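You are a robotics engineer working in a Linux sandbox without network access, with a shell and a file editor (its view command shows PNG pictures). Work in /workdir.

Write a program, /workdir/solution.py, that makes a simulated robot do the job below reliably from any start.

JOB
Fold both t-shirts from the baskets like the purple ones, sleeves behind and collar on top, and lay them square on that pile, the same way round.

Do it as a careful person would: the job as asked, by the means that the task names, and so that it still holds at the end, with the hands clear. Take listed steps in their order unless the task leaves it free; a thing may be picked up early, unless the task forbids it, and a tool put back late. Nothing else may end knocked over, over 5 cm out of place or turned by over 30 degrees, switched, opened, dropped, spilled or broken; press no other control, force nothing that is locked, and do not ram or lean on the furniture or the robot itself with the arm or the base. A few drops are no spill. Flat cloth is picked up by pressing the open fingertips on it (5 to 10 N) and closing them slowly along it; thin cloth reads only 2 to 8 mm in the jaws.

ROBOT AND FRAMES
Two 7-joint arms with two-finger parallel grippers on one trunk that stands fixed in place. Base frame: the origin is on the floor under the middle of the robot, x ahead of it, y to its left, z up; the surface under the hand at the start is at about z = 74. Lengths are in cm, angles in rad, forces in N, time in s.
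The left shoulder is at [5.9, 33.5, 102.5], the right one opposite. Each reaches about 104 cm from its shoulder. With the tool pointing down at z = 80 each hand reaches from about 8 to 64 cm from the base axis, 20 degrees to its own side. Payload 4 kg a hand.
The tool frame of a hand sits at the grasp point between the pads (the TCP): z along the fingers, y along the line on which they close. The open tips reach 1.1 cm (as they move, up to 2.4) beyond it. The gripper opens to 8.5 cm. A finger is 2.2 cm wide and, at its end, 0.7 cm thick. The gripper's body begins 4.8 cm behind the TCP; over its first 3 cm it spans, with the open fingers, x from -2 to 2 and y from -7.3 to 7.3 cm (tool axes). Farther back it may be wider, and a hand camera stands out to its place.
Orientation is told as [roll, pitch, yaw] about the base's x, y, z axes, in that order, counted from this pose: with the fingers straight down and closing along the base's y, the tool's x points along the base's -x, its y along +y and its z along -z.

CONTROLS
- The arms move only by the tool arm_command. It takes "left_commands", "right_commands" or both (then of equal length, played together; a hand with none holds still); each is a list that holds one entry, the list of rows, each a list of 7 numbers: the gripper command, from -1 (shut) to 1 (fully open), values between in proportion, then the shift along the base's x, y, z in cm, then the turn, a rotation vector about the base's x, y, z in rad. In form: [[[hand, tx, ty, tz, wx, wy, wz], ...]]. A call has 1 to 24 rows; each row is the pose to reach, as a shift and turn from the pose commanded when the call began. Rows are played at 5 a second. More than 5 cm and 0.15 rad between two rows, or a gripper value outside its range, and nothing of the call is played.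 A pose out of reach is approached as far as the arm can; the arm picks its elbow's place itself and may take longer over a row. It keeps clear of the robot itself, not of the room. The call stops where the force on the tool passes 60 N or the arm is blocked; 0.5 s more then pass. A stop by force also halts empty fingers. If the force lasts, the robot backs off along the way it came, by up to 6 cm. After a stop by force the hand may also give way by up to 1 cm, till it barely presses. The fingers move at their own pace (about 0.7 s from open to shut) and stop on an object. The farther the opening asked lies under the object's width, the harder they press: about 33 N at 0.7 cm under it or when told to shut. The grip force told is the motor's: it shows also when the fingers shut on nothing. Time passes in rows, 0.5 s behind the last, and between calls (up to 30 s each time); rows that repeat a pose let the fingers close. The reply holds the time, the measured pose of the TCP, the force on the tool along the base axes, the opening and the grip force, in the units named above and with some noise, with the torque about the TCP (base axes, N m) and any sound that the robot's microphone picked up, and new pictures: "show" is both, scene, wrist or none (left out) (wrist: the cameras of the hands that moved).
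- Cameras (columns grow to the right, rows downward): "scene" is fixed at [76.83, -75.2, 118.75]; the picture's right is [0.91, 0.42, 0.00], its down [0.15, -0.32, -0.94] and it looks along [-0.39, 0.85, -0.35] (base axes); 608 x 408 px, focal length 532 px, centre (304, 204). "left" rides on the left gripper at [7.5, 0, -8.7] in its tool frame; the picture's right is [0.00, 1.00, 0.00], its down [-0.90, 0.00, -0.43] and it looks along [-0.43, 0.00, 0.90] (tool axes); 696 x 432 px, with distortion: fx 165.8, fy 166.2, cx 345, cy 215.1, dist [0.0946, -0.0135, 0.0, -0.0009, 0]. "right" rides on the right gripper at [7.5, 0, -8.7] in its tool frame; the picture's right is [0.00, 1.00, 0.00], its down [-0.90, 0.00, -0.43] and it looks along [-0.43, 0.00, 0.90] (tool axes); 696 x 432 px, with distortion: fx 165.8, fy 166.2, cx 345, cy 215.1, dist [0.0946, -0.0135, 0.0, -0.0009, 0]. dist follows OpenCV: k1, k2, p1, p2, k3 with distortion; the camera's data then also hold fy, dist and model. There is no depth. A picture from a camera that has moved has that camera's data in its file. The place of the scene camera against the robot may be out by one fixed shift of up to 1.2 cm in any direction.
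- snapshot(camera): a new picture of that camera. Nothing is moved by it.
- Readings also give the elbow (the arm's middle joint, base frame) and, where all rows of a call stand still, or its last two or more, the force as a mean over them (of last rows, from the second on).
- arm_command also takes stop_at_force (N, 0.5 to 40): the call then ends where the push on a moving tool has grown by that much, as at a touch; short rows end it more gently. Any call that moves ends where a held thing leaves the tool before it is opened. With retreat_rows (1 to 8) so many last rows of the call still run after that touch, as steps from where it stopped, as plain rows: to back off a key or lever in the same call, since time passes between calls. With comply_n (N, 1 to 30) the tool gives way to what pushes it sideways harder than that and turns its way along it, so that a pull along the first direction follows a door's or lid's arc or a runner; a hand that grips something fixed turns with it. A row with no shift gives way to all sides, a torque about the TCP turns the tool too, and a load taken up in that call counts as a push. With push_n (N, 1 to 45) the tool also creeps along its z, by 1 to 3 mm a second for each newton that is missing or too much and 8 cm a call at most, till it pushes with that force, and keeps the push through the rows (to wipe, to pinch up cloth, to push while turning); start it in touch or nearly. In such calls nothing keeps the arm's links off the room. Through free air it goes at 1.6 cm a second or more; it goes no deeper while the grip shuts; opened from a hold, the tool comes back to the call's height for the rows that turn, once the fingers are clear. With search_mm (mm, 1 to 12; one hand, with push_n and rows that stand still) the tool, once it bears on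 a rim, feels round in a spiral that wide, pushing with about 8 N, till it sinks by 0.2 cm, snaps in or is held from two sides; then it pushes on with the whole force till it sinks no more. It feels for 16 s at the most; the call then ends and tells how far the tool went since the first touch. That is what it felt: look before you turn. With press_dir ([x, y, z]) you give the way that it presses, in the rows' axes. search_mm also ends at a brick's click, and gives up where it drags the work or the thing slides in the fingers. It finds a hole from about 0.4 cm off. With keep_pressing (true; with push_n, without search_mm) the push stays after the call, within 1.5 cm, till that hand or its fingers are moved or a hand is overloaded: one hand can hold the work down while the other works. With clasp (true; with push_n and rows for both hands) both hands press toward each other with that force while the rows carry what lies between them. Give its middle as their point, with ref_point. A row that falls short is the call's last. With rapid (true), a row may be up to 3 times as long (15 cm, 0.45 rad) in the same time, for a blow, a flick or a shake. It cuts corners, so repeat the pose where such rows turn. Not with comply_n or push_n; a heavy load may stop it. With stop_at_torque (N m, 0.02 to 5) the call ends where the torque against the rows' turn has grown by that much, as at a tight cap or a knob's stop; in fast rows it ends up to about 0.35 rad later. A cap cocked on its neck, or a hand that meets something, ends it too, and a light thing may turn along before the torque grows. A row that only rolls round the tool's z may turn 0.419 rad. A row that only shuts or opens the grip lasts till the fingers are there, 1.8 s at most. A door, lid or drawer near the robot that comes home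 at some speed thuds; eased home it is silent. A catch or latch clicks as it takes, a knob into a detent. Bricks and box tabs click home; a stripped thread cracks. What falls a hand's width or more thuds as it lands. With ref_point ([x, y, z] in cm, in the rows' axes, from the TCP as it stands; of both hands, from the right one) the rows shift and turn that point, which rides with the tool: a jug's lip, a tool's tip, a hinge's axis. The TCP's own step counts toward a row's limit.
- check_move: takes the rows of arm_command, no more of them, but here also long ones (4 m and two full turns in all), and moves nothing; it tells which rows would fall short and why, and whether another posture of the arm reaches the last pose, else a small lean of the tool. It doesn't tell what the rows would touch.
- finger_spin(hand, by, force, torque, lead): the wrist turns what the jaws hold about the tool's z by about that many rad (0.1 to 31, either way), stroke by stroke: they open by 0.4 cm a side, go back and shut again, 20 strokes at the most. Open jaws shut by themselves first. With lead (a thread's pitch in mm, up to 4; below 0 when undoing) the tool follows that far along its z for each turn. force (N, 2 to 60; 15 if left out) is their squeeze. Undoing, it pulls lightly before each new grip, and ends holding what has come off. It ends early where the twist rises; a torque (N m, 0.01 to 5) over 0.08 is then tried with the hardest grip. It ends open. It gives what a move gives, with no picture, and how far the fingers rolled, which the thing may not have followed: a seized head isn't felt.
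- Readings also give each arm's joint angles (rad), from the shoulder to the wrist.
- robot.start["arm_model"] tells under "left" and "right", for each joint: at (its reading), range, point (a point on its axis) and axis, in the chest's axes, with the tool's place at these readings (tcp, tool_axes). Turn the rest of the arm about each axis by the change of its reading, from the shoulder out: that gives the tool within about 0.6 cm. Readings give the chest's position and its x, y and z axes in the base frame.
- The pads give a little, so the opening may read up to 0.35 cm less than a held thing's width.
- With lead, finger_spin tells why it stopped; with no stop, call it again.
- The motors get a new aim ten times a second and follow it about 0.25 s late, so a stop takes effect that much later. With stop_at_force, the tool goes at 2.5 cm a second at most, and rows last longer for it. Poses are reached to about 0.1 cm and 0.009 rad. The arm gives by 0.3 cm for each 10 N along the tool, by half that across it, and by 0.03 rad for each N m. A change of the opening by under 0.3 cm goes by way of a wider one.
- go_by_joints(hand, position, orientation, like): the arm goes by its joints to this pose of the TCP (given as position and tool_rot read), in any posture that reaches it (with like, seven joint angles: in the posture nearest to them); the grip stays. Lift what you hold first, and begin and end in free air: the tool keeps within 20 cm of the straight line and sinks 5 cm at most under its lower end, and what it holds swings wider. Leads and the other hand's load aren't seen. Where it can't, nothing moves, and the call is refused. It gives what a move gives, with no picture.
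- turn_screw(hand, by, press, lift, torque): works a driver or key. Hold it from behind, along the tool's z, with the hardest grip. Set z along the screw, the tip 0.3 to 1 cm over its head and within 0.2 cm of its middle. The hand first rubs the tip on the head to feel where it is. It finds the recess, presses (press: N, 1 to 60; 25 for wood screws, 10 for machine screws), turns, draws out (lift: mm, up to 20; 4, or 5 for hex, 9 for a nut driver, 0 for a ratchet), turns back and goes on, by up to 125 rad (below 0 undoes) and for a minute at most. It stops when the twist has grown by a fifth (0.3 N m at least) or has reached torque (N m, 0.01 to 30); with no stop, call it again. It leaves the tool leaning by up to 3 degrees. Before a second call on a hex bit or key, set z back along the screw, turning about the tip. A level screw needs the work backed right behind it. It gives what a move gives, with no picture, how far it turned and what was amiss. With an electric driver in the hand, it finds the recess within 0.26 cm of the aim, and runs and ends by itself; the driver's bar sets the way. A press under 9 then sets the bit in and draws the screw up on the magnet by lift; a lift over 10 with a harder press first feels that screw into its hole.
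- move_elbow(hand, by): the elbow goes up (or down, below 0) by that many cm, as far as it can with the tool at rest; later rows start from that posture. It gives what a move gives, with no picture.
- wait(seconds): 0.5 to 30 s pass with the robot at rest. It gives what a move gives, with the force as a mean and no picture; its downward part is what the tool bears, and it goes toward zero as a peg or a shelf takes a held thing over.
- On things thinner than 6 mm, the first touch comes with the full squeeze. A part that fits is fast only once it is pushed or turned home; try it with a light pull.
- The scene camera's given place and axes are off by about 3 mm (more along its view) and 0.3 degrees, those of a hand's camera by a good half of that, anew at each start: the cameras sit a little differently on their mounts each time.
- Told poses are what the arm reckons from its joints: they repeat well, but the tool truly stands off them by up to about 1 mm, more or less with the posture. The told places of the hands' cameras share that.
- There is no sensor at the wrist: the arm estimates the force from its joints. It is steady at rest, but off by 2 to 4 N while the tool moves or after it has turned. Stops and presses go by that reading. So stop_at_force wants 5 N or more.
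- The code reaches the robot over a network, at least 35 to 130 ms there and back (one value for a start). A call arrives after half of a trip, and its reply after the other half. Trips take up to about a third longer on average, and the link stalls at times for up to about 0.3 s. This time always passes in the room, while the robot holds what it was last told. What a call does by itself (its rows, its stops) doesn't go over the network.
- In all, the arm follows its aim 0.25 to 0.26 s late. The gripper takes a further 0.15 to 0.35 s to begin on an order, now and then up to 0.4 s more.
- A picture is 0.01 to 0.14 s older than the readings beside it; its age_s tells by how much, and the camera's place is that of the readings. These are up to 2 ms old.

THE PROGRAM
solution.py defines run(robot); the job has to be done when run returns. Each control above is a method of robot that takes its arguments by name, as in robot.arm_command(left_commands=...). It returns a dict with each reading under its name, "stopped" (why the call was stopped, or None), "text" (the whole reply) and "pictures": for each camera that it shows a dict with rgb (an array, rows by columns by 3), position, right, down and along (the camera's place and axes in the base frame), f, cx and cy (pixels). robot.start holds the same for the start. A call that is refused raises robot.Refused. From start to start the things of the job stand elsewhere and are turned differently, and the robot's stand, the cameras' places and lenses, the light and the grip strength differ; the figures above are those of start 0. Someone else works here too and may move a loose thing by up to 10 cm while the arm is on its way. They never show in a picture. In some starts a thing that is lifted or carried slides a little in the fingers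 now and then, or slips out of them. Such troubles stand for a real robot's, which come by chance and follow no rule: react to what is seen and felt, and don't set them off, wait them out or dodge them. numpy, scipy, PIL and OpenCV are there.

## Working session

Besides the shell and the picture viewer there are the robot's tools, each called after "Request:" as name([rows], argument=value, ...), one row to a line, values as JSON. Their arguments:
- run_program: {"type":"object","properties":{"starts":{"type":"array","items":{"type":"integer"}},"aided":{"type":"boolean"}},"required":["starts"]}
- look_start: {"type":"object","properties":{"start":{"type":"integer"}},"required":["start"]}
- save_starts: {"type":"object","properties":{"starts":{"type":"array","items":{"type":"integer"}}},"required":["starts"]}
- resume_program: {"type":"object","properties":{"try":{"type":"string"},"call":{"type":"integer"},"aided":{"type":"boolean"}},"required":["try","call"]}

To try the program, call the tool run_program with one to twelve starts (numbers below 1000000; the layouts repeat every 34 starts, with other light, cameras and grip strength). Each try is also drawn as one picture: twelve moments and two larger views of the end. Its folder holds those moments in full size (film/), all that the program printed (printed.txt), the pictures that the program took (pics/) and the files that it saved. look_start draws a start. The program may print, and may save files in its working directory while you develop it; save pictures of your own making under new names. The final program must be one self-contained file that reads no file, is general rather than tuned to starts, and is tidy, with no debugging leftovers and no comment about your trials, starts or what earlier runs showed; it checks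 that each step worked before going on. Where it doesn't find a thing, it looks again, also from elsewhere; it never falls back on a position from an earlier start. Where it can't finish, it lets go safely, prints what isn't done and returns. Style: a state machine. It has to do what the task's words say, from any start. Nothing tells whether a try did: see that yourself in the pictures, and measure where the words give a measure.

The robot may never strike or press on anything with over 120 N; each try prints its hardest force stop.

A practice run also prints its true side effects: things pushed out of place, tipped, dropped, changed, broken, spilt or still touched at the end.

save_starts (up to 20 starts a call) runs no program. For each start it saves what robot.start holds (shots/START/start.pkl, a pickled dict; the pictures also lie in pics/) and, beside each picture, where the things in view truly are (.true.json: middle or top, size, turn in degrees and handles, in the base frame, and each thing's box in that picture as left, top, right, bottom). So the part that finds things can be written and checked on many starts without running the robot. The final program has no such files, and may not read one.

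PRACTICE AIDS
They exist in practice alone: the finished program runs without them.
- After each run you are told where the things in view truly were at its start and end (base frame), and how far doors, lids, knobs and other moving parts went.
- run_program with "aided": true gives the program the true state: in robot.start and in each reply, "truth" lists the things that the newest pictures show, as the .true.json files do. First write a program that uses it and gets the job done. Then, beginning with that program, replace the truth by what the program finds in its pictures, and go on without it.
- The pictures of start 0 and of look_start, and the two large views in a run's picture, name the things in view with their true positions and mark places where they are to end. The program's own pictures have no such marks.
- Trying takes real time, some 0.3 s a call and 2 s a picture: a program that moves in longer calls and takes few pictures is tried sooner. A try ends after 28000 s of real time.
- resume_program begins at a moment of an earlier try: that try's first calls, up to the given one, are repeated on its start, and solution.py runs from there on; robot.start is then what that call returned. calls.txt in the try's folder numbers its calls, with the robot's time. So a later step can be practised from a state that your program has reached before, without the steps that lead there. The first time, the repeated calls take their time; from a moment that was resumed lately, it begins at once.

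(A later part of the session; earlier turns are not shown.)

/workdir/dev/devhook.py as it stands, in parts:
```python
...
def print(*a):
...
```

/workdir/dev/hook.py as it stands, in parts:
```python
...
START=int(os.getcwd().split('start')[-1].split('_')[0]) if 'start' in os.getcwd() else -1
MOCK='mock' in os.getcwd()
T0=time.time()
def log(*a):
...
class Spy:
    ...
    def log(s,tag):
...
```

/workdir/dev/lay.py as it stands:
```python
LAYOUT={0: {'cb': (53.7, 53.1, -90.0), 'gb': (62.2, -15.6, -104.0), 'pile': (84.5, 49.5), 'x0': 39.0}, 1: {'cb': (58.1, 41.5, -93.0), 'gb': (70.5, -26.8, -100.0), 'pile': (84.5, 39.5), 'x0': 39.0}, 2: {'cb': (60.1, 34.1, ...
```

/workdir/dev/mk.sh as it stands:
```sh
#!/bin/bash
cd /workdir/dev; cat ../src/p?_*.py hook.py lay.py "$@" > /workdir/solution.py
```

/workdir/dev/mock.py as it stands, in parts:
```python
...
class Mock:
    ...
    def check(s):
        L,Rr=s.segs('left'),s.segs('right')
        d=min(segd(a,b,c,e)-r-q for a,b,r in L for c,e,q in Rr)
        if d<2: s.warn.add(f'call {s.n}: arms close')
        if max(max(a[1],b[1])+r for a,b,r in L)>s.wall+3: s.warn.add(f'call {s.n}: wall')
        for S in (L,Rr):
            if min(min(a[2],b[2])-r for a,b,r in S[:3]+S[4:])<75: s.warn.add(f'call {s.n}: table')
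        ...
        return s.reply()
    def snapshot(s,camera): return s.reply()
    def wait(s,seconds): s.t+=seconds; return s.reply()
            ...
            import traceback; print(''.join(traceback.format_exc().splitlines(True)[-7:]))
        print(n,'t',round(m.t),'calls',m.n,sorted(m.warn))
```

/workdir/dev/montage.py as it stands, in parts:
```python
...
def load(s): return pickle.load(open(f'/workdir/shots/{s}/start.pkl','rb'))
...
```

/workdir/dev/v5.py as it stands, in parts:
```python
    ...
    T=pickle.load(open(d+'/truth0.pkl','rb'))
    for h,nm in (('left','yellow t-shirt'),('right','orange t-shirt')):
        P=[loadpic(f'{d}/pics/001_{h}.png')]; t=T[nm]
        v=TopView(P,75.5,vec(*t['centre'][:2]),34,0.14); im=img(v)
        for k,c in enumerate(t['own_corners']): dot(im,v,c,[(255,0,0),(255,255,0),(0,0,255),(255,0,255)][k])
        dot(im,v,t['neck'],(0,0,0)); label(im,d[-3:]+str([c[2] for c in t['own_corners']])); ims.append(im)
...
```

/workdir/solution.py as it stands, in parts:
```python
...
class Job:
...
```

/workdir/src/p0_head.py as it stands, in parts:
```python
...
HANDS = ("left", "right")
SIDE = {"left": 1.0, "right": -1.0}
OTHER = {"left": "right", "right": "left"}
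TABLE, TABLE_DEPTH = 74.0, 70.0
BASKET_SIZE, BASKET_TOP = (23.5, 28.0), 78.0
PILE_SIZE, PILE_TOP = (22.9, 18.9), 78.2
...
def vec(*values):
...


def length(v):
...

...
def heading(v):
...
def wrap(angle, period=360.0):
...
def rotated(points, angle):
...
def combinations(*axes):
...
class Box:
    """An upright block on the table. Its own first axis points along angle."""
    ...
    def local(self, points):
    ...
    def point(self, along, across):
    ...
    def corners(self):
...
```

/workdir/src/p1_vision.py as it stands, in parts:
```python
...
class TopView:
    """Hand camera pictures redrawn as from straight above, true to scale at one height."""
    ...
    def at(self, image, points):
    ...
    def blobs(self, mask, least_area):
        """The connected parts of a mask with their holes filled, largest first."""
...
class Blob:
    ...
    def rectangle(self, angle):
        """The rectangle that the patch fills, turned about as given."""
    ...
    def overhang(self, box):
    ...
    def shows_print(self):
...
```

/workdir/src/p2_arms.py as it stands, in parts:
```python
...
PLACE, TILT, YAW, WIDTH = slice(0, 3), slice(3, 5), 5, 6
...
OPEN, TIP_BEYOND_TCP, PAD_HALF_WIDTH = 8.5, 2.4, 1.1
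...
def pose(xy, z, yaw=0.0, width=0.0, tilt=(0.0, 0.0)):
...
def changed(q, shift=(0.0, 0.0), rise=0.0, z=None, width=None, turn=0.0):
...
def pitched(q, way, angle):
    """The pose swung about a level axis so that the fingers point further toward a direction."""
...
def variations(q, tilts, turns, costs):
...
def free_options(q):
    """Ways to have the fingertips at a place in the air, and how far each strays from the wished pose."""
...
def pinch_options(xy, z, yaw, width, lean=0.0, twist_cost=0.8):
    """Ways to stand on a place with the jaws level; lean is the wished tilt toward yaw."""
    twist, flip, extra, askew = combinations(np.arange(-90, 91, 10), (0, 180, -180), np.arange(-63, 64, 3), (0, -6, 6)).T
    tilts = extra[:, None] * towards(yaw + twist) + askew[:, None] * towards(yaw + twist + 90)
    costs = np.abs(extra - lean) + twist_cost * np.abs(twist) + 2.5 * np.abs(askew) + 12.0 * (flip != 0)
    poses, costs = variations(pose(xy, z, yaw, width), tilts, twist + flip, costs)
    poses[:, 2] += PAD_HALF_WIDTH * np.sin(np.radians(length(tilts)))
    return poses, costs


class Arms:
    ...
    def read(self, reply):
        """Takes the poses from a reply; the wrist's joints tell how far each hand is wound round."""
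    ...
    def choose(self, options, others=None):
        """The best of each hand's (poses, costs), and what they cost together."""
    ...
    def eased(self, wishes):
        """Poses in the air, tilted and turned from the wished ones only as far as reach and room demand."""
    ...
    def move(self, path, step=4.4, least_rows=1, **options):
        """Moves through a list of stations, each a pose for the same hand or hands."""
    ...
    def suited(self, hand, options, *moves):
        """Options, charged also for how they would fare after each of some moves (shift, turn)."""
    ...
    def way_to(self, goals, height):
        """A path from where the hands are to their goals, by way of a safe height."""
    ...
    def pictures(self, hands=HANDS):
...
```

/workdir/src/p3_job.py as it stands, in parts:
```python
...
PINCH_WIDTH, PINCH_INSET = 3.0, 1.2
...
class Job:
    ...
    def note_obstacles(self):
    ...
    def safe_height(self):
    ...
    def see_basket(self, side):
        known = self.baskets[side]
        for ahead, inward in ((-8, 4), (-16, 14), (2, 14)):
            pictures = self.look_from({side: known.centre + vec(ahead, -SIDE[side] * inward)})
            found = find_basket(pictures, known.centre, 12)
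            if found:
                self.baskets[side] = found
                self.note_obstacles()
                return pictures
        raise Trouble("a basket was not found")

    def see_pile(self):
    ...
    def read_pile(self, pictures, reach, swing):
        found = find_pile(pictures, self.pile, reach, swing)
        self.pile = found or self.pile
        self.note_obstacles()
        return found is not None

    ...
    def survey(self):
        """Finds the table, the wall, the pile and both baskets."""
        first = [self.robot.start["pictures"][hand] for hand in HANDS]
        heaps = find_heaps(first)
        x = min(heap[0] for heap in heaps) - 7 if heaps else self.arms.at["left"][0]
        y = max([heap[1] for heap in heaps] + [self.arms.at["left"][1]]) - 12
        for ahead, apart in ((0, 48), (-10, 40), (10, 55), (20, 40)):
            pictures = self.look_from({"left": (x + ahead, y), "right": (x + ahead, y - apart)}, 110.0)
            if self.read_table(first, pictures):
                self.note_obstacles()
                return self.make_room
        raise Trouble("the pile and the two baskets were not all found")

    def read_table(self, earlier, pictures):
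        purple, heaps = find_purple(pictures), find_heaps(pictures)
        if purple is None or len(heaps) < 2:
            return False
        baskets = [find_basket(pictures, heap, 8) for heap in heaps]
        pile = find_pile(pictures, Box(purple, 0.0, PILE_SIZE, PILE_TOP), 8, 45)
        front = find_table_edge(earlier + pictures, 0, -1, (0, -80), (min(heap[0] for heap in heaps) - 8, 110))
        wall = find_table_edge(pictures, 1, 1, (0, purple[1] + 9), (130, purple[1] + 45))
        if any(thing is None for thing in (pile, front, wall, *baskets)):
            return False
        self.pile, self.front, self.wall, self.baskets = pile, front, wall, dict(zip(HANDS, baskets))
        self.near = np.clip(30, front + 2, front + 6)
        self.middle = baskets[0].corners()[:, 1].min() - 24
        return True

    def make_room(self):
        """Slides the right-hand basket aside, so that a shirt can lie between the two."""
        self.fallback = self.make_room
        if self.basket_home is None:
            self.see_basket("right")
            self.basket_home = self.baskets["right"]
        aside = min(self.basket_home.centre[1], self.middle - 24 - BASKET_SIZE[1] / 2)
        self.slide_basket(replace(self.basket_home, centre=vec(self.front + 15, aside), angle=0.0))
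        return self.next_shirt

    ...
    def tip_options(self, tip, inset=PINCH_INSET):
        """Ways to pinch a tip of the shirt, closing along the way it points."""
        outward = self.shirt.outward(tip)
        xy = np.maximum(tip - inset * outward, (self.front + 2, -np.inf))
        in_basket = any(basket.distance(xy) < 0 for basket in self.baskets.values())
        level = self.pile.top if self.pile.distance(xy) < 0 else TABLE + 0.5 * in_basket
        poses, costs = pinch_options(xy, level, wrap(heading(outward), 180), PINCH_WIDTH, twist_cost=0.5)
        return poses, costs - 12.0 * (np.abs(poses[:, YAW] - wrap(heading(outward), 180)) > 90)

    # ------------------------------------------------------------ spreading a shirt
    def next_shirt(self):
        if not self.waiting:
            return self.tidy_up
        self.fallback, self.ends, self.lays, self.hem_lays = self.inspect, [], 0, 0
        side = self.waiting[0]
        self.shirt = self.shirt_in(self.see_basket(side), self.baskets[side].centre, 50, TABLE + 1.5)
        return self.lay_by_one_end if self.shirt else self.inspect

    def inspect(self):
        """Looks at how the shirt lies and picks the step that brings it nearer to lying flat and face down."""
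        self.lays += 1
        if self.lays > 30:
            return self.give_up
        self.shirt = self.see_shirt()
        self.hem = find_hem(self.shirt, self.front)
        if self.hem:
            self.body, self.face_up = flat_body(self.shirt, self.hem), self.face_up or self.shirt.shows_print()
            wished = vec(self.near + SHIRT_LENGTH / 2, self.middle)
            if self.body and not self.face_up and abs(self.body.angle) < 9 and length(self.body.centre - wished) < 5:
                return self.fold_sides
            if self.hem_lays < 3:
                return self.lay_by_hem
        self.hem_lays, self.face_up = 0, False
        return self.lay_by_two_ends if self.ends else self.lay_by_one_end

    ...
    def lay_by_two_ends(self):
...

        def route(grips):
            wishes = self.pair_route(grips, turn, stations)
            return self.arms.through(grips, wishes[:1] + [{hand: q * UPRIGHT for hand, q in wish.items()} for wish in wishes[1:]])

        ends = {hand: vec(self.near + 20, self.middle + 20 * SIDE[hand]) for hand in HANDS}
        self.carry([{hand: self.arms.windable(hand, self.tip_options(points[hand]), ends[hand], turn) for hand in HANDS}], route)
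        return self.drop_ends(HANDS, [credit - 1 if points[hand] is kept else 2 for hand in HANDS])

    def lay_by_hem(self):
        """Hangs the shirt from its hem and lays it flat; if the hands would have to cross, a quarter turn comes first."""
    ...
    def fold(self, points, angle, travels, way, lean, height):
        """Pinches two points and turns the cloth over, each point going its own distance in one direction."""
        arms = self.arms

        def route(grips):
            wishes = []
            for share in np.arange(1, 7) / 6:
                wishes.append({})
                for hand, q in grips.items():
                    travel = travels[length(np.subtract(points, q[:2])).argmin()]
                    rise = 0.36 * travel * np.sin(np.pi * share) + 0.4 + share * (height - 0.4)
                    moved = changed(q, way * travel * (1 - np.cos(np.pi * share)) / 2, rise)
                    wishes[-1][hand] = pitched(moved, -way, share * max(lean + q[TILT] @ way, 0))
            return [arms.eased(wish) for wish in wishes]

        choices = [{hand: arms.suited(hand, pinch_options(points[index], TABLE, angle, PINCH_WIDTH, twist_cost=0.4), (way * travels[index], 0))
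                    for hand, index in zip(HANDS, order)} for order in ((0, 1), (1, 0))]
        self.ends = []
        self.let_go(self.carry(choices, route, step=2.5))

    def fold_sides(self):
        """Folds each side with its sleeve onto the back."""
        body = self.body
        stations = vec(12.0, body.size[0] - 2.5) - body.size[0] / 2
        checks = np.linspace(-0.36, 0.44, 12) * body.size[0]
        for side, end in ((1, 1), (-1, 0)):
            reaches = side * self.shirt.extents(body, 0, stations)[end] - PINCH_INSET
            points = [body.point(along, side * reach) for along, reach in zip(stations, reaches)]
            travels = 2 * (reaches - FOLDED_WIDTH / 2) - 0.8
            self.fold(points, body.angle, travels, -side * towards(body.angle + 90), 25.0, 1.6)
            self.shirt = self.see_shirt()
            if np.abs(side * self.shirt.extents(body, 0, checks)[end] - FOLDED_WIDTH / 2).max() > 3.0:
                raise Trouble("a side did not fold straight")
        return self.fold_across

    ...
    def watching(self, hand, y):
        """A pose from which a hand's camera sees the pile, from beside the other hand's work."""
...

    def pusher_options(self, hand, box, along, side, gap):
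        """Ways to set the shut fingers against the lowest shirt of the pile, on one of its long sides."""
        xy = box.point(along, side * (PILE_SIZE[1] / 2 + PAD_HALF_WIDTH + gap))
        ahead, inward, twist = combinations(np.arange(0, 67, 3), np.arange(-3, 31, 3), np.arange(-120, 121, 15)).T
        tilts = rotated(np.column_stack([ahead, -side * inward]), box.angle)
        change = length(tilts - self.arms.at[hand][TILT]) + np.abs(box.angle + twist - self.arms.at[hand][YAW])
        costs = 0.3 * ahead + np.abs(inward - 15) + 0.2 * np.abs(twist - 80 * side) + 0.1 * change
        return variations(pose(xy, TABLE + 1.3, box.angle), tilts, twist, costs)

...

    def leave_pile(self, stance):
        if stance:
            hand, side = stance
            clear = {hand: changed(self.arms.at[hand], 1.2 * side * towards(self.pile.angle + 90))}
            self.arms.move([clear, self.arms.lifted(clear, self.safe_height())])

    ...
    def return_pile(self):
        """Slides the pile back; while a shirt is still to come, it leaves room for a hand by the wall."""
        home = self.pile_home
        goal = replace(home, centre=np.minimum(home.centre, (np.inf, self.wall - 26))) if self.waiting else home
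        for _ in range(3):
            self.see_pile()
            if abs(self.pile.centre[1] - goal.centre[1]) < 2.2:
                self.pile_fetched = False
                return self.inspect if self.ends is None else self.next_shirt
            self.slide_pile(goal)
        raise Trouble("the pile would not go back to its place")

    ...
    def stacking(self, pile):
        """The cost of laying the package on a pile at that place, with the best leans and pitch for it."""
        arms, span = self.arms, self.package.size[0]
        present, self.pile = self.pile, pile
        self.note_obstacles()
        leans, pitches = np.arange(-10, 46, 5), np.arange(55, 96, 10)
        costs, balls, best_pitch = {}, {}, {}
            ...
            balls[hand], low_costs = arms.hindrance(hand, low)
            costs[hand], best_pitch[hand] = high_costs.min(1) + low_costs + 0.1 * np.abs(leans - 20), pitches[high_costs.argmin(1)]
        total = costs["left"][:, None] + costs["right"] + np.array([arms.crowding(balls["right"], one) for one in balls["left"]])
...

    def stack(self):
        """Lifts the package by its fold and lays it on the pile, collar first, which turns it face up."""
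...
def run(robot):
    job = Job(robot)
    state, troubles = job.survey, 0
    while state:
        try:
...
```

```bash
cd /workdir/dev; cat > e9.py <<'E'

DEV={'shirts':2}
def fake_blob(P):
    v=TopView.__new__(TopView); c=np.mean(P,0); v.cell=0.25; v.origin=c-40; v.z=74
    v.points=v.origin+np.stack(np.meshgrid(np.arange(0,80,.25),np.arange(0,80,.25),indexing='ij'),-1)
    v.rgb=np.full((1,320,320,3),(200,170,50),np.float32); v.seen=np.ones((1,320,320),bool)
    m=cv2.fillPoly(np.zeros((320,320),np.uint8),[np.rint((np.array(P)-v.origin)/.25).astype(np.int32)[:,::-1]],1)
    return v.blobs(m,50)[0]
def install_mock(job,S):
    L=LAYOUT[START%34]; G=globals()
    G['find_heaps']=lambda p:[vec(*L['cb'][:2]),vec(*L['gb'][:2])]; G['find_purple']=lambda p:vec(*L['pile'])
    G['find_pile']=lambda p,g,a,b:g; G['find_table_edge']=lambda p,ax,*a:(L['x0'],L['pile'][1]+19.5)[ax]
    def fb(p,near,re):
        for b in job.baskets.values():
            if length(b.centre-near)<1: return b
        return [Box(vec(*L[k][:2]),L[k][2]+90,BASKET_SIZE,BASKET_TOP) for k in ('cb','gb') if length(near-L[k][:2])<1][0]
    G['find_basket']=fb
    def shirt_in(*a,**k):
        st=S['cur']; last=S['last']; o=vec(job.near,job.middle)
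        if st=='next_shirt':
            side=job.waiting[0]; S['n']=0
            return fake_blob(job.baskets[side].centre+rotated(np.array([(15,0),(9,4),(4,10),(-6,10),(-12,2),(-8,-8),(3,-10),(9,-4)]),135. if side=='left' else -45.))
        if st=='inspect' and last=='lay_by_one_end': return fake_blob(job.ends[0][0]+rotated(np.array([(2,0),(-8,4),(-35,9),(-42,12),(-44,7),(-38,1),(-47,-9),(-25,-10),(-6,-2)]),142.))
        if st=='inspect' and last=='lay_by_two_ends': return fake_blob(o+np.array([(3,22),(10,20),(11,16),(37,15),(37,-15),(11,-16),(10,-20),(3,-22)]))
        if st=='inspect': return fake_blob(o+np.array([(0,6),(3,15),(8,23),(15,20),(15,15.7),(43,15.7),(43,-15.7),(15,-15.7),(15,-19),(8,-20),(3,-15),(0,-6)]))
        if st=='fold_sides':
            S['n']+=1
            if S['n']==1: return fake_blob(o+np.array([(0,6),(2,9.3),(43,9.3),(43,-15.7),(15,-15.7),(15,-21),(8,-22),(3,-15),(0,-6)]))
            return fake_blob(o+np.array([(0,9.3),(43,9.3),(43,-9.3),(0,-9.3)]))
        if st=='fold_across': return fake_blob(o+np.array([(0,9.3),(22.7,9.3),(22.7,-9.3),(0,-9.3)]))
        return fake_blob(job.pile.corners()[[0,1,3,2]])
    job.shirt_in=shirt_in
def draw(view,blob,name,marks=()):
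    im=np.zeros(view.rgb.shape[1:],np.float32)
    for k in range(len(view.rgb))[::-1]: im[view.seen[k]]=view.rgb[k][view.seen[k]]
    im=np.ascontiguousarray(im.clip(0,255).astype(np.uint8)[::-1,::-1,::-1]); H,W=im.shape[:2]
    px=lambda p:np.rint(vec(W-1,H-1)-((np.asarray(p)[...,:2]-view.origin)/view.cell)[...,::-1]).astype(np.int32)
    cv2.polylines(im,[px(blob.outline)],True,(255,0,255),1)
    for p,c in marks: cv2.circle(im,tuple(int(x) for x in px(p)),3,c,-1)
    c=px(blob.centre); R=120 if blob.area>560 else 72
    cv2.imwrite(name,cv2.getRectSubPix(im,(2*R,2*R),(float(c[0]),float(c[1]))))
def run(robot):
    r=Spy(robot); job=Job(r); a=job.arms; S={'cur':None,'last':None,'k':0}
    if MOCK: install_mock(job,S)
    inner=job.shirt_in
    def T(): return r.truth.get({'left':'yellow t-shirt','right':'orange t-shirt'}[job.waiting[0]],{})
    def shirt_in(*x,**k):
        b=inner(*x,**k); t=T(); S['k']+=1
        if b is not None and not MOCK:
            marks=[(c,col) for c,col in zip(t.get('own_corners',[]),[(255,0,0),(255,255,0),(0,0,255),(0,120,0)])]+([(t['neck'],(0,0,0))] if 'neck' in t else [])
            draw(b.view,b,f"o_{S['k']:02d}_{S['cur'] if S['cur']!='inspect' else S['last']}.png",marks)
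            bx=b.rectangle(0.)
            log(f"   seen {S['k']} c{b.centre.round(1)} area {b.area:.0f} rect {np.round(bx.size,1)} a{bx.angle:.1f} c{bx.centre.round(1)} over {b.overhang(bx):.1f} print {b.shows_print()} | top {t.get('top_z')} open {t.get('lies_open')} neck {t.get('neck')}")
        return b
    job.shirt_in=shirt_in
    plan=a.plan
    def plan2(ch,route):
        out=plan(ch,route); log('   grips',{h:q.round(0).astype(int).tolist() for h,q in out[0].items()},'end',{h:q.round(0).astype(int).tolist() for h,q in out[1][-1][-1].items()}); return out
    a.plan=plan2
    rp=job.read_pile
    def rp2(*x):
        e=job.pile; ok=rp(*x)
        if not MOCK: log('   pile',r.n,ok,'exp',e.centre.round(1),round(e.angle,1),'est',job.pile.centre.round(1),round(job.pile.angle,1),'true',[(t['centre'][:2],t['yaw']+90) for n,t in sorted(r.truth.items()) if 'pile' in n])
        return ok
    job.read_pile=rp2
    if 'setup' in globals(): setup(job,r,S)
    state,troubles=job.survey,0
    while state:
        S['last'],S['cur']=(S['cur'] if S['cur']!='inspect' else S['last']),state.__name__; r.log(S['cur'])
        if S['cur']=='next_shirt' and 2-len(job.waiting)>=DEV['shirts'] and job.waiting: break
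        if time.time()-T0>DEV.get('limit',1e9) or job.lays>DEV.get('lays',99): log('LIMIT'); break
        try: state=state()
        except (Trouble,robot.Refused) as e:
            log('TROUBLE',S['cur'],repr(e)[:200],[a.at[h].round(0).astype(int).tolist() for h in HANDS]); troubles+=1
            state=job.recover if troubles<DEV.get('troubles',25) else None
        except Exception: log(traceback.format_exc()[-1200:]); break
    r.log('end')
E
python3 - <<'E'
s=open('mock.py').read()
s=s.replace("    def snapshot(","""    def check_move(s,left_commands=None,right_commands=None):
        for h,c in (('left',left_commands),('right',right_commands)):
            if c:
                c=np.array(c[0]); d=np.linalg.norm(np.diff(np.vstack([np.zeros(3),c[:,1:4]]),axis=0),axis=1).sum()
                if d>400 or len(c)>=24: s.warn.add(f'check {s.n}: {d:.0f} cm {len(c)} rows')
        return {'text':'every row is in reach','stopped':None}
    def snapshot(""")
open('mock.py','w').write(s)
E
./mk.sh e9.py; time python3 mock.py 0; cut -c1-250 /tmp/mock_start0/log.txt | head -70
```

```text
Both shirts lie folded on the pile.
0 t 339 calls 148 []
[survey] #0 t=0.0 real=0 | [46.7, 58.2, 108.6] F[0.0, 0.0, 0.0] w8.53 | [37.6, -1.4, 104.2] F[0.0, 0.0, 0.0] w8.53
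[make_room] #4 t=6.1 real=0 | [45.8, 46.2, 112.2] F[0, 0, 0] w8.5 | [45.8, -1.8, 112.2] F[0, 0, 0] w8.5
[next_shirt] #13 t=15.9 real=0 | [34.6, 55.0, 108.4] F[0, 0, 0] w8.5 | [45.1, -18.9, 108.2] F[0, 0, 0] w8.5
[lay_by_one_end] #15 t=18.3 real=0 | [44.8, 49.1, 108.2] F[0, 0, 0] w8.5 | [34.6, -45.0, 108.4] F[0, 0, 0] w8.5
   grips {'left': [44, 62, 75, -23, 15, -33, 3]} end {'left': [46, 28, 76, 0, 0, -28, 0]}
[inspect] #25 t=38.3 real=1 | [46.0, 28.1, 85.9] F[0, 0, 0] w3.5 | [34.6, -45.0, 108.4] F[0, 0, 0] w8.5
[lay_by_two_ends] #28 t=41.4 real=1 | [49.1, 26.1, 108.2] F[0, 0, 0] w8.5 | [49.1, 4.1, 108.2] F[0, 0, 0] w8.5
   grips {'left': [46, 28, 74, 0, 0, -39, 3], 'right': [72, -6, 74, 0, 0, 75, 3]} end {'left': [46, 36, 80, 0, 0, -76, 0], 'right': [46, -5, 80, 0, 0, 38, 0]}
[inspect] #35 t=55.7 real=3 | [45.7, 35.6, 89.9] F[0, 0, 0] w3.5 | [46.3, -5.4, 89.9] F[0, 0, 0] w3.5
[lay_by_hem] #38 t=58.3 real=3 | [49.1, 26.1, 108.2] F[0, 0, 0] w8.5 | [49.1, 4.1, 108.2] F[0, 0, 0] w8.5
   grips {'left': [77, 29, 74, 12, 0, 0, 3], 'right': [77, 1, 74, 27, 0, 0, 3]} end {'left': [84, 29, 76, 12, 0, 0, 0], 'right': [84, 1, 76, 27, 0, 0, 0]}
[inspect] #45 t=72.8 real=4 | [82.9, 29.4, 85.4] F[0, 0, 0] w3.5 | [82.4, 0.8, 85.2] F[0, 0, 0] w3.5
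[fold_sides] #48 t=75.3 real=5 | [49.1, 26.1, 108.2] F[0, 0, 0] w8.5 | [49.1, 4.1, 108.2] F[0, 0, 0] w8.5
   grips {'left': [82, 29, 74, 24, 0, 0, 3], 'right': [53, 35, 74, 21, 12, 30, 3]} end {'left': [82, 20, 76, 25, 23, -5, 0], 'right': [53, 14, 76, 21, 24, 28, 0]}
   grips {'left': [82, 1, 74, 21, -4, -10, 3], 'right': [53, -5, 74, 3, 0, 0, 3]} end {'left': [82, 10, 76, 21, -54, -6, 0], 'right': [53, 16, 76, 8, -8, 1, 0]}
[fold_across] #66 t=101.5 real=9 | [49.1, 26.1, 108.2] F[0, 0, 0] w8.5 | [49.1, 4.1, 108.2] F[0, 0, 0] w8.5
   grips {'left': [82, 23, 74, 12, 0, 0, 3], 'right': [82, 7, 75, 28, 10, 20, 3]} end {'left': [47, 23, 77, 21, 4, 0, 0], 'right': [47, 7, 78, 35, 10, 21, 0]}
[fetch_pile] #75 t=114.8 real=11 | [47.4, 26.1, 108.2] F[0, 0, 0] w8.5 | [47.5, 4.1, 108.2] F[0, 0, 0] w8.5
[stack] #89 t=133.4 real=15 | [71.6, 34.0, 107.4] F[0, 0, 0] w8.5 | [71.2, 11.8, 107.2] F[0, 0, 0] w8.5
   grips {'left': [62, 22, 75, 0, -15, 90, 4], 'right': [62, 8, 75, 0, 24, -90, 4]} end {'left': [75, 34, 80, 54, -18, 82, 0], 'right': [75, 20, 80, 51, 29, -77, 0]}
[check_stack] #96 t=150.1 real=15 | [70.8, 34.6, 89.0] F[0, 0, 0] w3.5 | [71.0, 19.0, 89.0] F[0, 0, 0] w3.5
[return_pile] #99 t=153.0 real=16 | [78.6, 38.0, 110.4] F[0, 0, 0] w8.5 | [77.8, 15.5, 109.8] F[0, 0, 0] w8.5
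[next_shirt] #111 t=166.3 real=18 | [71.6, 39.0, 110.4] F[0, 0, 0] w8.5 | [34.6, -45.0, 108.4] F[0, 0, 0] w8.5
[lay_by_one_end] #113 t=169.2 real=18 | [34.6, 55.0, 108.4] F[0, 0, 0] w8.5 | [45.1, -18.9, 108.2] F[0, 0, 0] w8.5
   grips {'right': [63, -32, 75, 11, -5, -23, 3]} end {'right': [46, 28, 76, 3, 5, 162, 0]}
[inspect] #123 t=190.0 real=18 | [34.6, 55.0, 108.4] F[0, 0, 0] w8.5 | [45.9, 27.9, 85.9] F[0, 0, 0] w3.5
[lay_by_two_ends] #127 t=196.5 real=19 | [49.1, 26.1, 108.2] F[0, 0, 0] w8.5 | [49.1, 4.1, 108.2] F[0, 0, 0] w8.5
   grips {'left': [46, 28, 74, 0, 0, 141, 3], 'right': [72, -6, 74, 0, 0, 75, 3]} end {'left': [46, 36, 80, 0, 0, 104, 0], 'right': [46, -5, 80, 0, 0, 38, 0]}
[inspect] #134 t=212.6 real=20 | [45.7, 35.6, 89.9] F[0, 0, 0] w3.5 | [46.3, -5.4, 89.9] F[0, 0, 0] w3.5
[lay_by_hem] #137 t=216.1 real=20 | [49.1, 26.1, 108.2] F[0, 0, 0] w8.5 | [49.1, 4.1, 108.2] F[0, 0, 0] w8.5
   grips {'left': [77, 29, 74, 14, 12, 40, 3], 'right': [77, 1, 74, 27, 0, 0, 3]} end {'left': [84, 29, 76, 14, 12, 40, 0], 'right': [84, 1, 76, 27, 0, 0, 0]}
[inspect] #144 t=230.6 real=22 | [82.9, 28.9, 85.4] F[0, 0, 0] w3.5 | [82.4, 0.8, 85.2] F[0, 0, 0] w3.5
[fold_sides] #147 t=233.4 real=22 | [49.1, 26.1, 108.2] F[0, 0, 0] w8.5 | [49.1, 4.1, 108.2] F[0, 0, 0] w8.5
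   grips {'left': [53, 35, 74, 0, 0, 0, 3], 'right': [82, 29, 75, 49, 28, 30, 3]} end {'left': [53, 14, 76, 32, -7, 0, 0], 'right': [82, 20, 77, 47, 30, 30, 0]}
   grips {'left': [82, 1, 74, 21, -4, -10, 3], 'right': [53, -5, 74, 3, 0, 0, 3]} end {'left': [82, 10, 76, 21, -54, -6, 0], 'right': [53, 16, 76, 8, -8, 1, 0]}
[fold_across] #165 t=261.0 real=27 | [49.1, 26.1, 108.2] F[0, 0, 0] w8.5 | [49.1, 4.1, 108.2] F[0, 0, 0] w8.5
   grips {'left': [82, 23, 74, 12, 0, 0, 3], 'right': [82, 7, 75, 28, 10, 20, 3]} end {'left': [47, 23, 77, 21, 4, 0, 0], 'right': [47, 7, 78, 35, 10, 21, 0]}
[fetch_pile] #174 t=274.5 real=29 | [47.4, 26.1, 108.2] F[0, 0, 0] w8.5 | [47.4, 4.1, 108.2] F[0, 0, 0] w8.5
[stack] #186 t=290.3 real=31 | [71.6, 34.0, 110.4] F[0, 0, 0] w8.5 | [71.1, 11.7, 110.2] F[0, 0, 0] w8.5
   grips {'left': [62, 22, 75, 0, -9, 90, 4], 'right': [62, 8, 75, 0, 24, -90, 4]} end {'left': [75, 34, 83, 54, -12, 85, 0], 'right': [75, 20, 83, 51, 29, -77, 0]}
[check_stack] #193 t=307.4 real=32 | [70.8, 34.4, 92.0] F[0, 0, 0] w3.5 | [71.0, 19.0, 92.0] F[0, 0, 0] w3.5
[return_pile] #196 t=310.4 real=32 | [78.5, 38.0, 113.4] F[0, 0, 0] w8.5 | [77.7, 15.4, 112.7] F[0, 0, 0] w8.5
[next_shirt] #210 t=325.8 real=35 | [71.6, 45.5, 113.4] F[0, 0, 0] w8.5 | [34.6, -45.0, 108.4] F[0, 0, 0] w8.5
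[tidy_up] #210 t=325.8 real=35 | [71.6, 45.5, 113.4] F[0, 0, 0] w8.5 | [34.6, -45.0, 108.4] F[0, 0, 0] w8.5
[end] #220 t=339.4 real=35 | [34.6, 55.0, 108.4] F[0, 0, 0] w8.5 | [34.6, -45.0, 108.4] F[0, 0, 0] w8.5
real	0m36.024s
user	0m34.399s
sys	0m1.329s
```

```bash
cd /workdir/src; python3 - <<'E'
p='p2_arms.py'; s=open(p).read()
s=s.replace("2.5 * np.abs(askew) + 12.0 * (flip != 0)","2.5 * np.abs(askew) + 0.06 * np.abs(yaw + flip)")
open(p,'w').write(s)
p='p3_job.py'; s=open(p).read()
s=s.replace('closing along the way it points','closing across the way it points')
s=s.replace('''        poses, costs = pinch_options(xy, level, wrap(heading(outward), 180), PINCH_WIDTH, twist_cost=0.5)
        return poses, costs - 12.0 * (np.abs(poses[:, YAW] - wrap(heading(outward), 180)) > 90)
''','''        return pinch_options(xy, level, wrap(heading(outward), 180), PINCH_WIDTH, twist_cost=0.5)
''')
a=s.index('        def route(grips):\n            wishes = []'); b=s.index('        choices = [{hand: arms.suited(hand, pinch_options(points[index]')
s=s[:a]+'''        def route(grips):
            travel = {hand: travels[length(np.subtract(points, q[:2])).argmin()] for hand, q in grips.items()}
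            ends = arms.eased({hand: pitched(changed(q, way * travel[hand], height), -way, max(lean + q[TILT] @ way, 0))
                               for hand, q in grips.items()})
            arc = lambda hand, turned: changed(grips[hand] + (ends[hand] - grips[hand]) * (1 - np.cos(turned)) / 2,
                                               rise=0.36 * travel[hand] * np.sin(turned))
            return [arms.eased({hand: arc(hand, turned) for hand in HANDS}) for turned in np.pi * np.arange(1, 6) / 6] + [ends]

'''+s[b:]
s=s.replace("self.wall - 26","self.wall - 23")
open(p,'w').write(s)
E
cd ../dev; ./mk.sh e9.py; (python3 mock.py 2 7 8 9 > /tmp/m1.txt &  python3 mock.py 18 30 31 27 > /tmp/m2.txt; wait); cat /tmp/m1.txt /tmp/m2.txt | cut -c1-600; grep -h 'TROUBLE\|Error' /tmp/mock_start{2,7,8,9,18,30,31,27}/log.txt | cut -c1-200 | head -30
```

```text
Both shirts lie folded on the pile.
2 t 327 calls 145 ['call 128: wall', 'call 129: wall']
Both shirts lie folded on the pile.
7 t 348 calls 149 ['call 120: wall', 'call 121: wall', 'call 122: wall', 'call 123: wall', 'call 54: wall', 'call 55: wall', 'call 56: wall', 'call 57: wall']
Both shirts lie folded on the pile.
8 t 367 calls 161 []
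Both shirts lie folded on the pile.
9 t 283 calls 119 []
Both shirts lie folded on the pile.
18 t 362 calls 159 []
Both shirts lie folded on the pile.
30 t 361 calls 154 ['call 121: arms close', 'call 52: arms close']
Both shirts lie folded on the pile.
31 t 323 calls 144 ['call 127: wall', 'call 128: wall', 'call 129: wall', 'call 64: wall', 'call 65: wall', 'call 66: wall']
Both shirts lie folded on the pile.
27 t 332 calls 145 ['call 128: wall', 'call 129: wall']
```

```bash
cd /workdir/dev; for n in 7 31 30 8 18; do echo == $n; grep -v 'inspect' /tmp/mock_start$n/log.txt | cut -c1-190 | sed 's/ t=.*//' | head -21 | paste -sd' ' | sed 's/\[\([a-z_]*\)\] /\n\1 /g'; done; python3 - <<'E'
import pickle
from lib import *
for n in (7,31):
    rec=pickle.load(open(f'/tmp/mock_start{n}/rec.pkl','rb')); k=0
    for i,nm,kw,rep in rec:
        if nm=='arm_command':
            k+=1
            if (n==7 and 53<=k<=57) or (n==31 and 63<=k<=66): print(n,k,i,rep['left_position'],rep['left_tool_rot'],rep['left_elbow'],rep['right_position'])
E
```

```text
== 7

survey #0 
make_room #4 
next_shirt #13 
lay_by_one_end #15    grips {'left': [29, 80, 75, -11, 5, -23, 3]} end {'left': [34, 46, 76, -3, 1, -18, 0]} 
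lay_by_two_ends #28    grips {'left': [34, 46, 74, -5, 4, -39, 3], 'right': [60, 12, 74, 0, 0, 75, 3]} end {'left': [30, 53, 80, 0, 0, -76, 0], 'right': [30, 13, 80, 0, 0, 38, 0]} 
lay_by_hem #38    grips {'left': [61, 47, 74, 0, 0, 0, 3], 'right': [61, 19, 74, 24, 0, 0, 3]} end {'left': [68, 47, 76, 0, 0, 0, 0], 'right': [68, 19, 76, 24, 0, 0, 0]} 
fold_sides #48    grips {'left': [66, 47, 74, 0, 0, 0, 3], 'right': [37, 53, 75, 14, 39, 70, 3]} end {'left': [66, 38, 76, 0, 25, 0, 0], 'right': [37, 32, 76, 14, 39, 70, 0]}    grips {'left': [66, 19, 74, 0, 0, 0, 3], 'right': [37, 13, 74, 12, 0, 0, 3]} end {'left': [66, 28, 76, 9, -25, 0, 0], 'right': [37, 34, 76, 12, 15, 3, 0]} 
fold_across #66    grips {'left': [66, 41, 74, -12, 0, 0, 3], 'right': [66, 25, 74, 23, 8, 20, 3]} end {'left': [31, 41, 77, 3, -32, 0, 0], 'right': [31, 25, 78, 35, 9, 21, 0]} 
fetch_pile #75 
stack #89    grips {'left': [46, 40, 75, 0, -21, 90, 4], 'right': [46, 26, 75, 0, 39, -90, 4]} end {'left': [55, 57, 80, 52, -23, 80, 0], 'right': [55, 43, 80, 45, 46, -69, 0]} 
check_stack #96 
return_pile #99 
next_shirt #111 
lay_by_one_end #113
== 31

survey #0 
make_room #4 
next_shirt #13 
lay_by_one_end #15    grips {'left': [31, 44, 75, -11, 5, -23, 3]} end {'left': [34, 9, 76, 0, 0, -18, 0]} 
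lay_by_two_ends #28    grips {'left': [34, 9, 74, 0, 0, -39, 3], 'right': [60, -25, 74, 0, 0, 75, 3]} end {'left': [35, 17, 80, 0, 0, -76, 0], 'right': [35, -24, 80, 0, 0, 38, 0]} 
lay_by_hem #38    grips {'left': [66, 10, 74, 0, 0, 0, 3], 'right': [66, -18, 74, 0, 0, 0, 3]} end {'left': [72, 11, 76, 0, 0, 0, 0], 'right': [72, -18, 76, 0, 0, 0, 0]} 
fold_sides #48    grips {'left': [42, 17, 74, 0, 0, 0, 3], 'right': [70, 11, 74, 15, 0, 0, 3]} end {'left': [42, -5, 76, 8, 20, 0, 0], 'right': [70, 1, 76, 15, 24, -3, 0]}    grips {'left': [42, -24, 74, 3, -6, 0, 3], 'right': [70, -18, 74, 9, 0, 0, 3]} end {'left': [42, -3, 76, 3, -25, 1, 0], 'right': [70, -9, 76, 9, -25, 2, 0]} 
fold_across #66    grips {'left': [71, 4, 74, 8, -4, -30, 3], 'right': [71, -12, 74, 0, 0, 0, 3]} end {'left': [36, 4, 77, 15, -10, -31, 0], 'right': [36, -12, 77, 24, -11, 0, 0]} 
fetch_pile #75 
stack #88    grips {'left': [51, 3, 75, 0, -30, 90, 4], 'right': [51, -11, 75, 0, 21, -90, 4]} end {'left': [60, 28, 80, 49, -35, 74, 0], 'right': [60, 14, 80, 52, 23, -80, 0]} 
check_stack #95 
return_pile #98 
next_shirt #111 
lay_by_one_end #113
== 30

survey #0 
make_room #4 
next_shirt #13 
lay_by_one_end #15    grips {'left': [27, 88, 75, -7, 6, -43, 3]} end {'left': [34, 52, 76, 0, 0, -38, 0]} 
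lay_by_two_ends #28    grips {'left': [34, 52, 74, 0, 0, -39, 3], 'right': [60, 18, 74, 2, 6, 75, 3]} end {'left': [30, 59, 80, 0, 0, -76, 0], 'right': [30, 18, 80, 0, 0, 38, 0]} 
lay_by_hem #38    grips {'left': [61, 53, 74, 0, 0, 0, 3], 'right': [61, 25, 75, 30, 5, 10, 3]} end {'left': [68, 53, 76, 0, 0, 0, 0], 'right': [68, 25, 76, 30, 5, 10, 0]} 
fold_sides #48    grips {'left': [66, 53, 74, 0, 0, 0, 3], 'right': [37, 59, 75, 29, 49, 60, 3]} end {'left': [66, 44, 76, 0, 25, 0, 0], 'right': [37, 38, 77, 29, 49, 60, 0]}    grips {'left': [66, 25, 74, 0, 0, 0, 3], 'right': [37, 19, 74, 5, 14, 70, 3]} end {'left': [66, 34, 76, 3, -26, 0, 0], 'right': [37, 40, 76, 5, 20, 72, 0]} 
fold_across #66    grips {'left': [66, 47, 74, -6, -1, 10, 3], 'right': [66, 31, 75, 29, 16, 30, 3]} end {'left': [31, 47, 77, 35, -36, 10, 0], 'right': [31, 31, 78, 35, 17, 31, 0]} 
fetch_pile #75 
stack #91    grips {'left': [46, 46, 75, 0, -21, 90, 4], 'right': [46, 32, 75, 0, 39, -90, 4]} end {'left': [55, 58, 80, 52, -23, 80, 0], 'right': [55, 44, 80, 45, 46, -69, 0]} 
check_stack #98 
return_pile #101 
next_shirt #115 
lay_by_one_end #117
== 8

survey #0 
make_room #4 
next_shirt #13 
lay_by_one_end #15    grips {'left': [51, 73, 75, -6, 0, -3, 3]} end {'left': [51, 39, 76, 0, 0, 2, 0]} 
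lay_by_two_ends #28    grips {'left': [51, 39, 74, 0, 0, -39, 3], 'right': [77, 5, 74, 6, 23, 75, 3]} end {'left': [51, 47, 80, 0, 0, -76, 0], 'right': [51, 6, 80, 0, 0, 38, 0]} 
lay_by_hem #38    grips {'left': [82, 40, 74, 21, 0, 0, 3], 'right': [82, 12, 75, 47, 8, 10, 3]} end {'left': [88, 40, 76, 21, 0, 0, 0], 'right': [88, 12, 76, 47, 8, 10, 0]} 
fold_sides #48    grips {'left': [86, 40, 74, 24, 0, 0, 3], 'right': [58, 46, 75, 39, 33, 40, 3]} end {'left': [86, 31, 76, 25, 23, -5, 0], 'right': [58, 25, 76, 39, 33, 40, 0]}    grips {'left': [86, 12, 74, 27, 0, 0, 3], 'right': [58, 6, 74, 24, 0, 0, 3]} end {'left': [86, 21, 76, 28, -23, 6, 0], 'right': [58, 27, 76, 33, 5, 5, 0]} 
fold_across #66    grips {'left': [87, 34, 74, 18, 0, 0, 3], 'right': [87, 18, 75, 48, 17, 20, 3]} end {'left': [52, 34, 78, 23, -3, 0, 0], 'right': [52, 18, 78, 48, 17, 20, 0]} 
fetch_pile #75 
stack #95    grips {'left': [67, 33, 75, 0, -15, 90, 4], 'right': [67, 19, 75, 0, 27, -90, 4]} end {'left': [80, 25, 80, 54, -18, 82, 0], 'right': [80, 11, 80, 52, 23, -80, 0]} 
check_stack #102 
return_pile #105 
next_shirt #125 
lay_by_one_end #127
== 18

survey #0 
make_room #4 
next_shirt #13 
lay_by_one_end #15    grips {'left': [56, 61, 75, -19, 8, -23, 3]} end {'left': [56, 26, 76, 0, 0, -18, 0]} 
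lay_by_two_ends #28    grips {'left': [56, 26, 74, 0, 0, -39, 3], 'right': [82, -8, 74, 10, 22, 65, 3]} end {'left': [56, 34, 80, 0, 0, -76, 0], 'right': [56, -7, 80, 0, 0, 28, 0]} 
lay_by_hem #38    grips {'left': [87, 27, 75, 30, 0, 0, 3], 'right': [87, -1, 75, 45, 0, 0, 3]} end {'left': [94, 27, 76, 30, 0, 0, 0], 'right': [94, -1, 76, 45, 0, 0, 0]} 
fold_sides #48    grips {'left': [92, 27, 75, 36, 0, 0, 3], 'right': [63, 33, 75, 37, 13, 20, 3]} end {'left': [92, 18, 76, 37, 22, -8, 0], 'right': [63, 12, 76, 37, 23, 16, 0]}    grips {'left': [92, -1, 75, 37, -13, -20, 3], 'right': [63, -7, 74, 6, 0, 0, 3]} end {'left': [92, 8, 76, 37, -53, -16, 0], 'right': [63, 14, 76, 17, -7, 1, 0]} 
fold_across #66    grips {'left': [92, 21, 75, 30, 0, 0, 3], 'right': [92, 5, 75, 42, 15, 20, 3]} end {'left': [57, 21, 78, 35, 0, 0, 0], 'right': [57, 5, 78, 42, 15, 20, 0]} 
fetch_pile #75 
stack #95    grips {'left': [72, 20, 75, 0, -21, 90, 4], 'right': [72, 6, 75, 0, 21, -90, 4]} end {'left': [85, 13, 80, 52, -23, 80, 0], 'right': [85, -1, 80, 52, 23, -80, 0]} 
check_stack #102 
return_pile #105 
next_shirt #123 
lay_by_one_end #125
7 53 76 [51.6, 65.5, 107.42] [0.0, 0.384, 3.141] [15.9, 45.9, 141.3] [34.58, -45.0, 108.36]
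7 54 78 [64.0, 81.43, 81.55] [-0.186, 0.111, 2.346] [33.6, 60.6, 118.3] [37.47, 38.32, 105.82]
7 55 79 [64.0, 81.42, 77.64] [-0.186, 0.11, 2.346] [34.0, 61.0, 116.7] [37.47, 38.31, 105.81]
7 56 80 [63.65, 72.66, 77.46] [0.425, -0.153, -1.866] [32.2, 61.2, 119.4] [37.47, 30.31, 105.81]
7 57 82 [64.13, 64.67, 77.59] [0.223, -0.211, -1.856] [36.2, 56.2, 120.5] [37.47, 22.31, 105.82]
31 63 93 [72.06, 24.55, 105.17] [0.857, -0.372, -1.967] [25.5, 42.1, 138.6] [71.93, 8.58, 105.29]
31 64 94 [58.55, 29.15, 81.39] [1.025, -0.291, -2.013] [22.7, 71.5, 105.3] [58.4, 13.23, 81.5]
31 65 95 [56.21, 29.24, 89.02] [0.944, -0.346, -2.026] [20.0, 68.0, 121.2] [55.9, 13.23, 89.0]
31 66 96 [63.6, 32.0, 110.42] [0.0, 0.384, 3.141] [21.1, 37.4, 141.5] [63.49, 9.93, 110.37]
```

```bash
cd /workdir/src; python3 - <<'E'
p='p3_job.py'; s=open(p).read()
a=s.index('    def pusher_options'); b=s.index('    def leave_pile')
s=s[:a]+'''    def pushing(self, hand, box, along, side, gap, before, stiffness):
        """The best station with one hand's shut fingers against the lowest shirt of the pile and the other watching."""
        xy = box.point(along, side * (PILE_SIZE[1] / 2 + PAD_HALF_WIDTH + gap))
        ahead, inward, twist = combinations(np.arange(0, 67, 3), np.arange(-3, 31, 3), np.arange(-120, 121, 15)).T
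        tilts = rotated(np.column_stack([ahead, -side * inward]), box.angle)
        change = 0.5 * length(tilts - before[TILT]) + np.abs(box.angle + twist - before[YAW])
        costs = 0.3 * ahead + np.abs(inward - 15) + 0.2 * np.abs(twist - 80 * side) + stiffness * change
        present, self.pile = self.pile, box
        self.note_obstacles()
        view = self.watching(OTHER[hand], box.centre[1] + 10 * side - 40 * SIDE[hand])
        best = self.arms.choose({hand: variations(pose(xy, TABLE + 1.3, box.angle), tilts, twist, costs), OTHER[hand]: free_options(view)})
        self.pile = present
        self.note_obstacles()
        return best

    def slide_pile(self, goal):
        """Pushes the pile sideways to a place in short strokes, steering by where the push is set."""
        arms, stance = self.arms, None
        for _ in range(16):
            pile = self.pile
            aside = pile.local(goal.centre)[1]
            if abs(aside) < 1.5 or (stance and aside * stance[1] > 0):
                break
            side, stroke = -np.sign(aside), min(abs(aside), 8.0)
            course = np.clip(wrap(heading(goal.centre - pile.centre) - 90 - goal.angle, 180), -9, 9) * (abs(aside) > 12)
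            turn = np.clip(0.8 * (goal.angle + course - pile.angle), -stroke, stroke)
            along = np.clip(-side * 60 * np.radians(turn) / stroke, -3, 3)
            then = replace(pile, centre=pile.point(0, -side * stroke), angle=pile.angle + turn)
            plans = []
            for hand in HANDS:
                in_touch = stance == (hand, side)
                start, cost = self.pushing(hand, pile, along, side, 0.7 if in_touch else 1.3, arms.at[hand], 0.6 if in_touch else 0.05)
                end, more = self.pushing(hand, then, along, side, 0.0, start[hand], 0.6)
                plans.append((cost + more + 150 * (hand == "right"), hand, start, end))
            _, hand, start, end = min(plans, key=lambda plan: plan[0])
            if stance != (hand, side):
                self.leave_pile(stance)
                arms.move(arms.way_to({**start, hand: changed(start[hand], z=pile.top + 1)}, self.safe_height()))
                arms.move([start], stop_at_force=12)
            stance = hand, side
            arms.move([start, end], step=2.0)
            self.pile = then
            if not self.read_pile(arms.pictures([OTHER[hand]]), 4, 15):
                self.leave_pile(stance)
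                stance = None
                self.see_pile()
        self.leave_pile(stance)

'''+s[b:]
s=s.replace("0.1 * np.abs(leans - 20)","0.2 * np.abs(leans - 20 + 10 * SIDE[hand])")
open(p,'w').write(s)
s=open('../dev/mock.py').read()
s=s.replace("""        if max(max(a[1],b[1])+r for a,b,r in L)>s.wall+3: s.warn.add(f'call {s.n}: wall')""","""        w=[max(a[1],b[1])+r-s.wall-3 for a,b,r in L]
        if max(w)>0: s.W[s.n]=max(s.W.get(s.n,(0,0)),(round(max(w),1),int(np.argmax(w))))""").replace("s.n=0\n","s.n=0; s.W={}\n",1).replace("sorted(m.warn))","sorted(m.warn),'wall',{k:(float(a),b) for k,(a,b) in m.W.items()})")
open('../dev/mock.py','w').write(s)
E
cd ../dev; ./mk.sh e9.py; (python3 mock.py 2 7 > /tmp/m1.txt &  python3 mock.py 31 27 > /tmp/m2.txt; wait); cat /tmp/m1.txt /tmp/m2.txt | cut -c1-600
```

```text
Both shirts lie folded on the pile.
2 t 324 calls 145 [] wall {}
Both shirts lie folded on the pile.
7 t 344 calls 149 [] wall {54: (0.6, 2), 55: (0.5, 2), 56: (0.6, 2), 57: (1.2, 1), 120: (0.0, 1), 121: (1.2, 1), 122: (1.2, 1), 123: (1.2, 1), 124: (0.9, 1)}
Both shirts lie folded on the pile.
31 t 319 calls 144 [] wall {64: (20.4, 0), 65: (20.7, 0), 66: (11.6, 0), 127: (19.8, 0), 128: (19.7, 0), 129: (8.4, 0)}
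Both shirts lie folded on the pile.
27 t 329 calls 145 [] wall {}
```

```bash
cd /workdir/dev; sed -i "s/^DEV=.*/DEV={'shirts':2,'limit':2700,'lays':9,'troubles':6}/" e9.py; ./mk.sh e9.py
```

```text
(no output)
```

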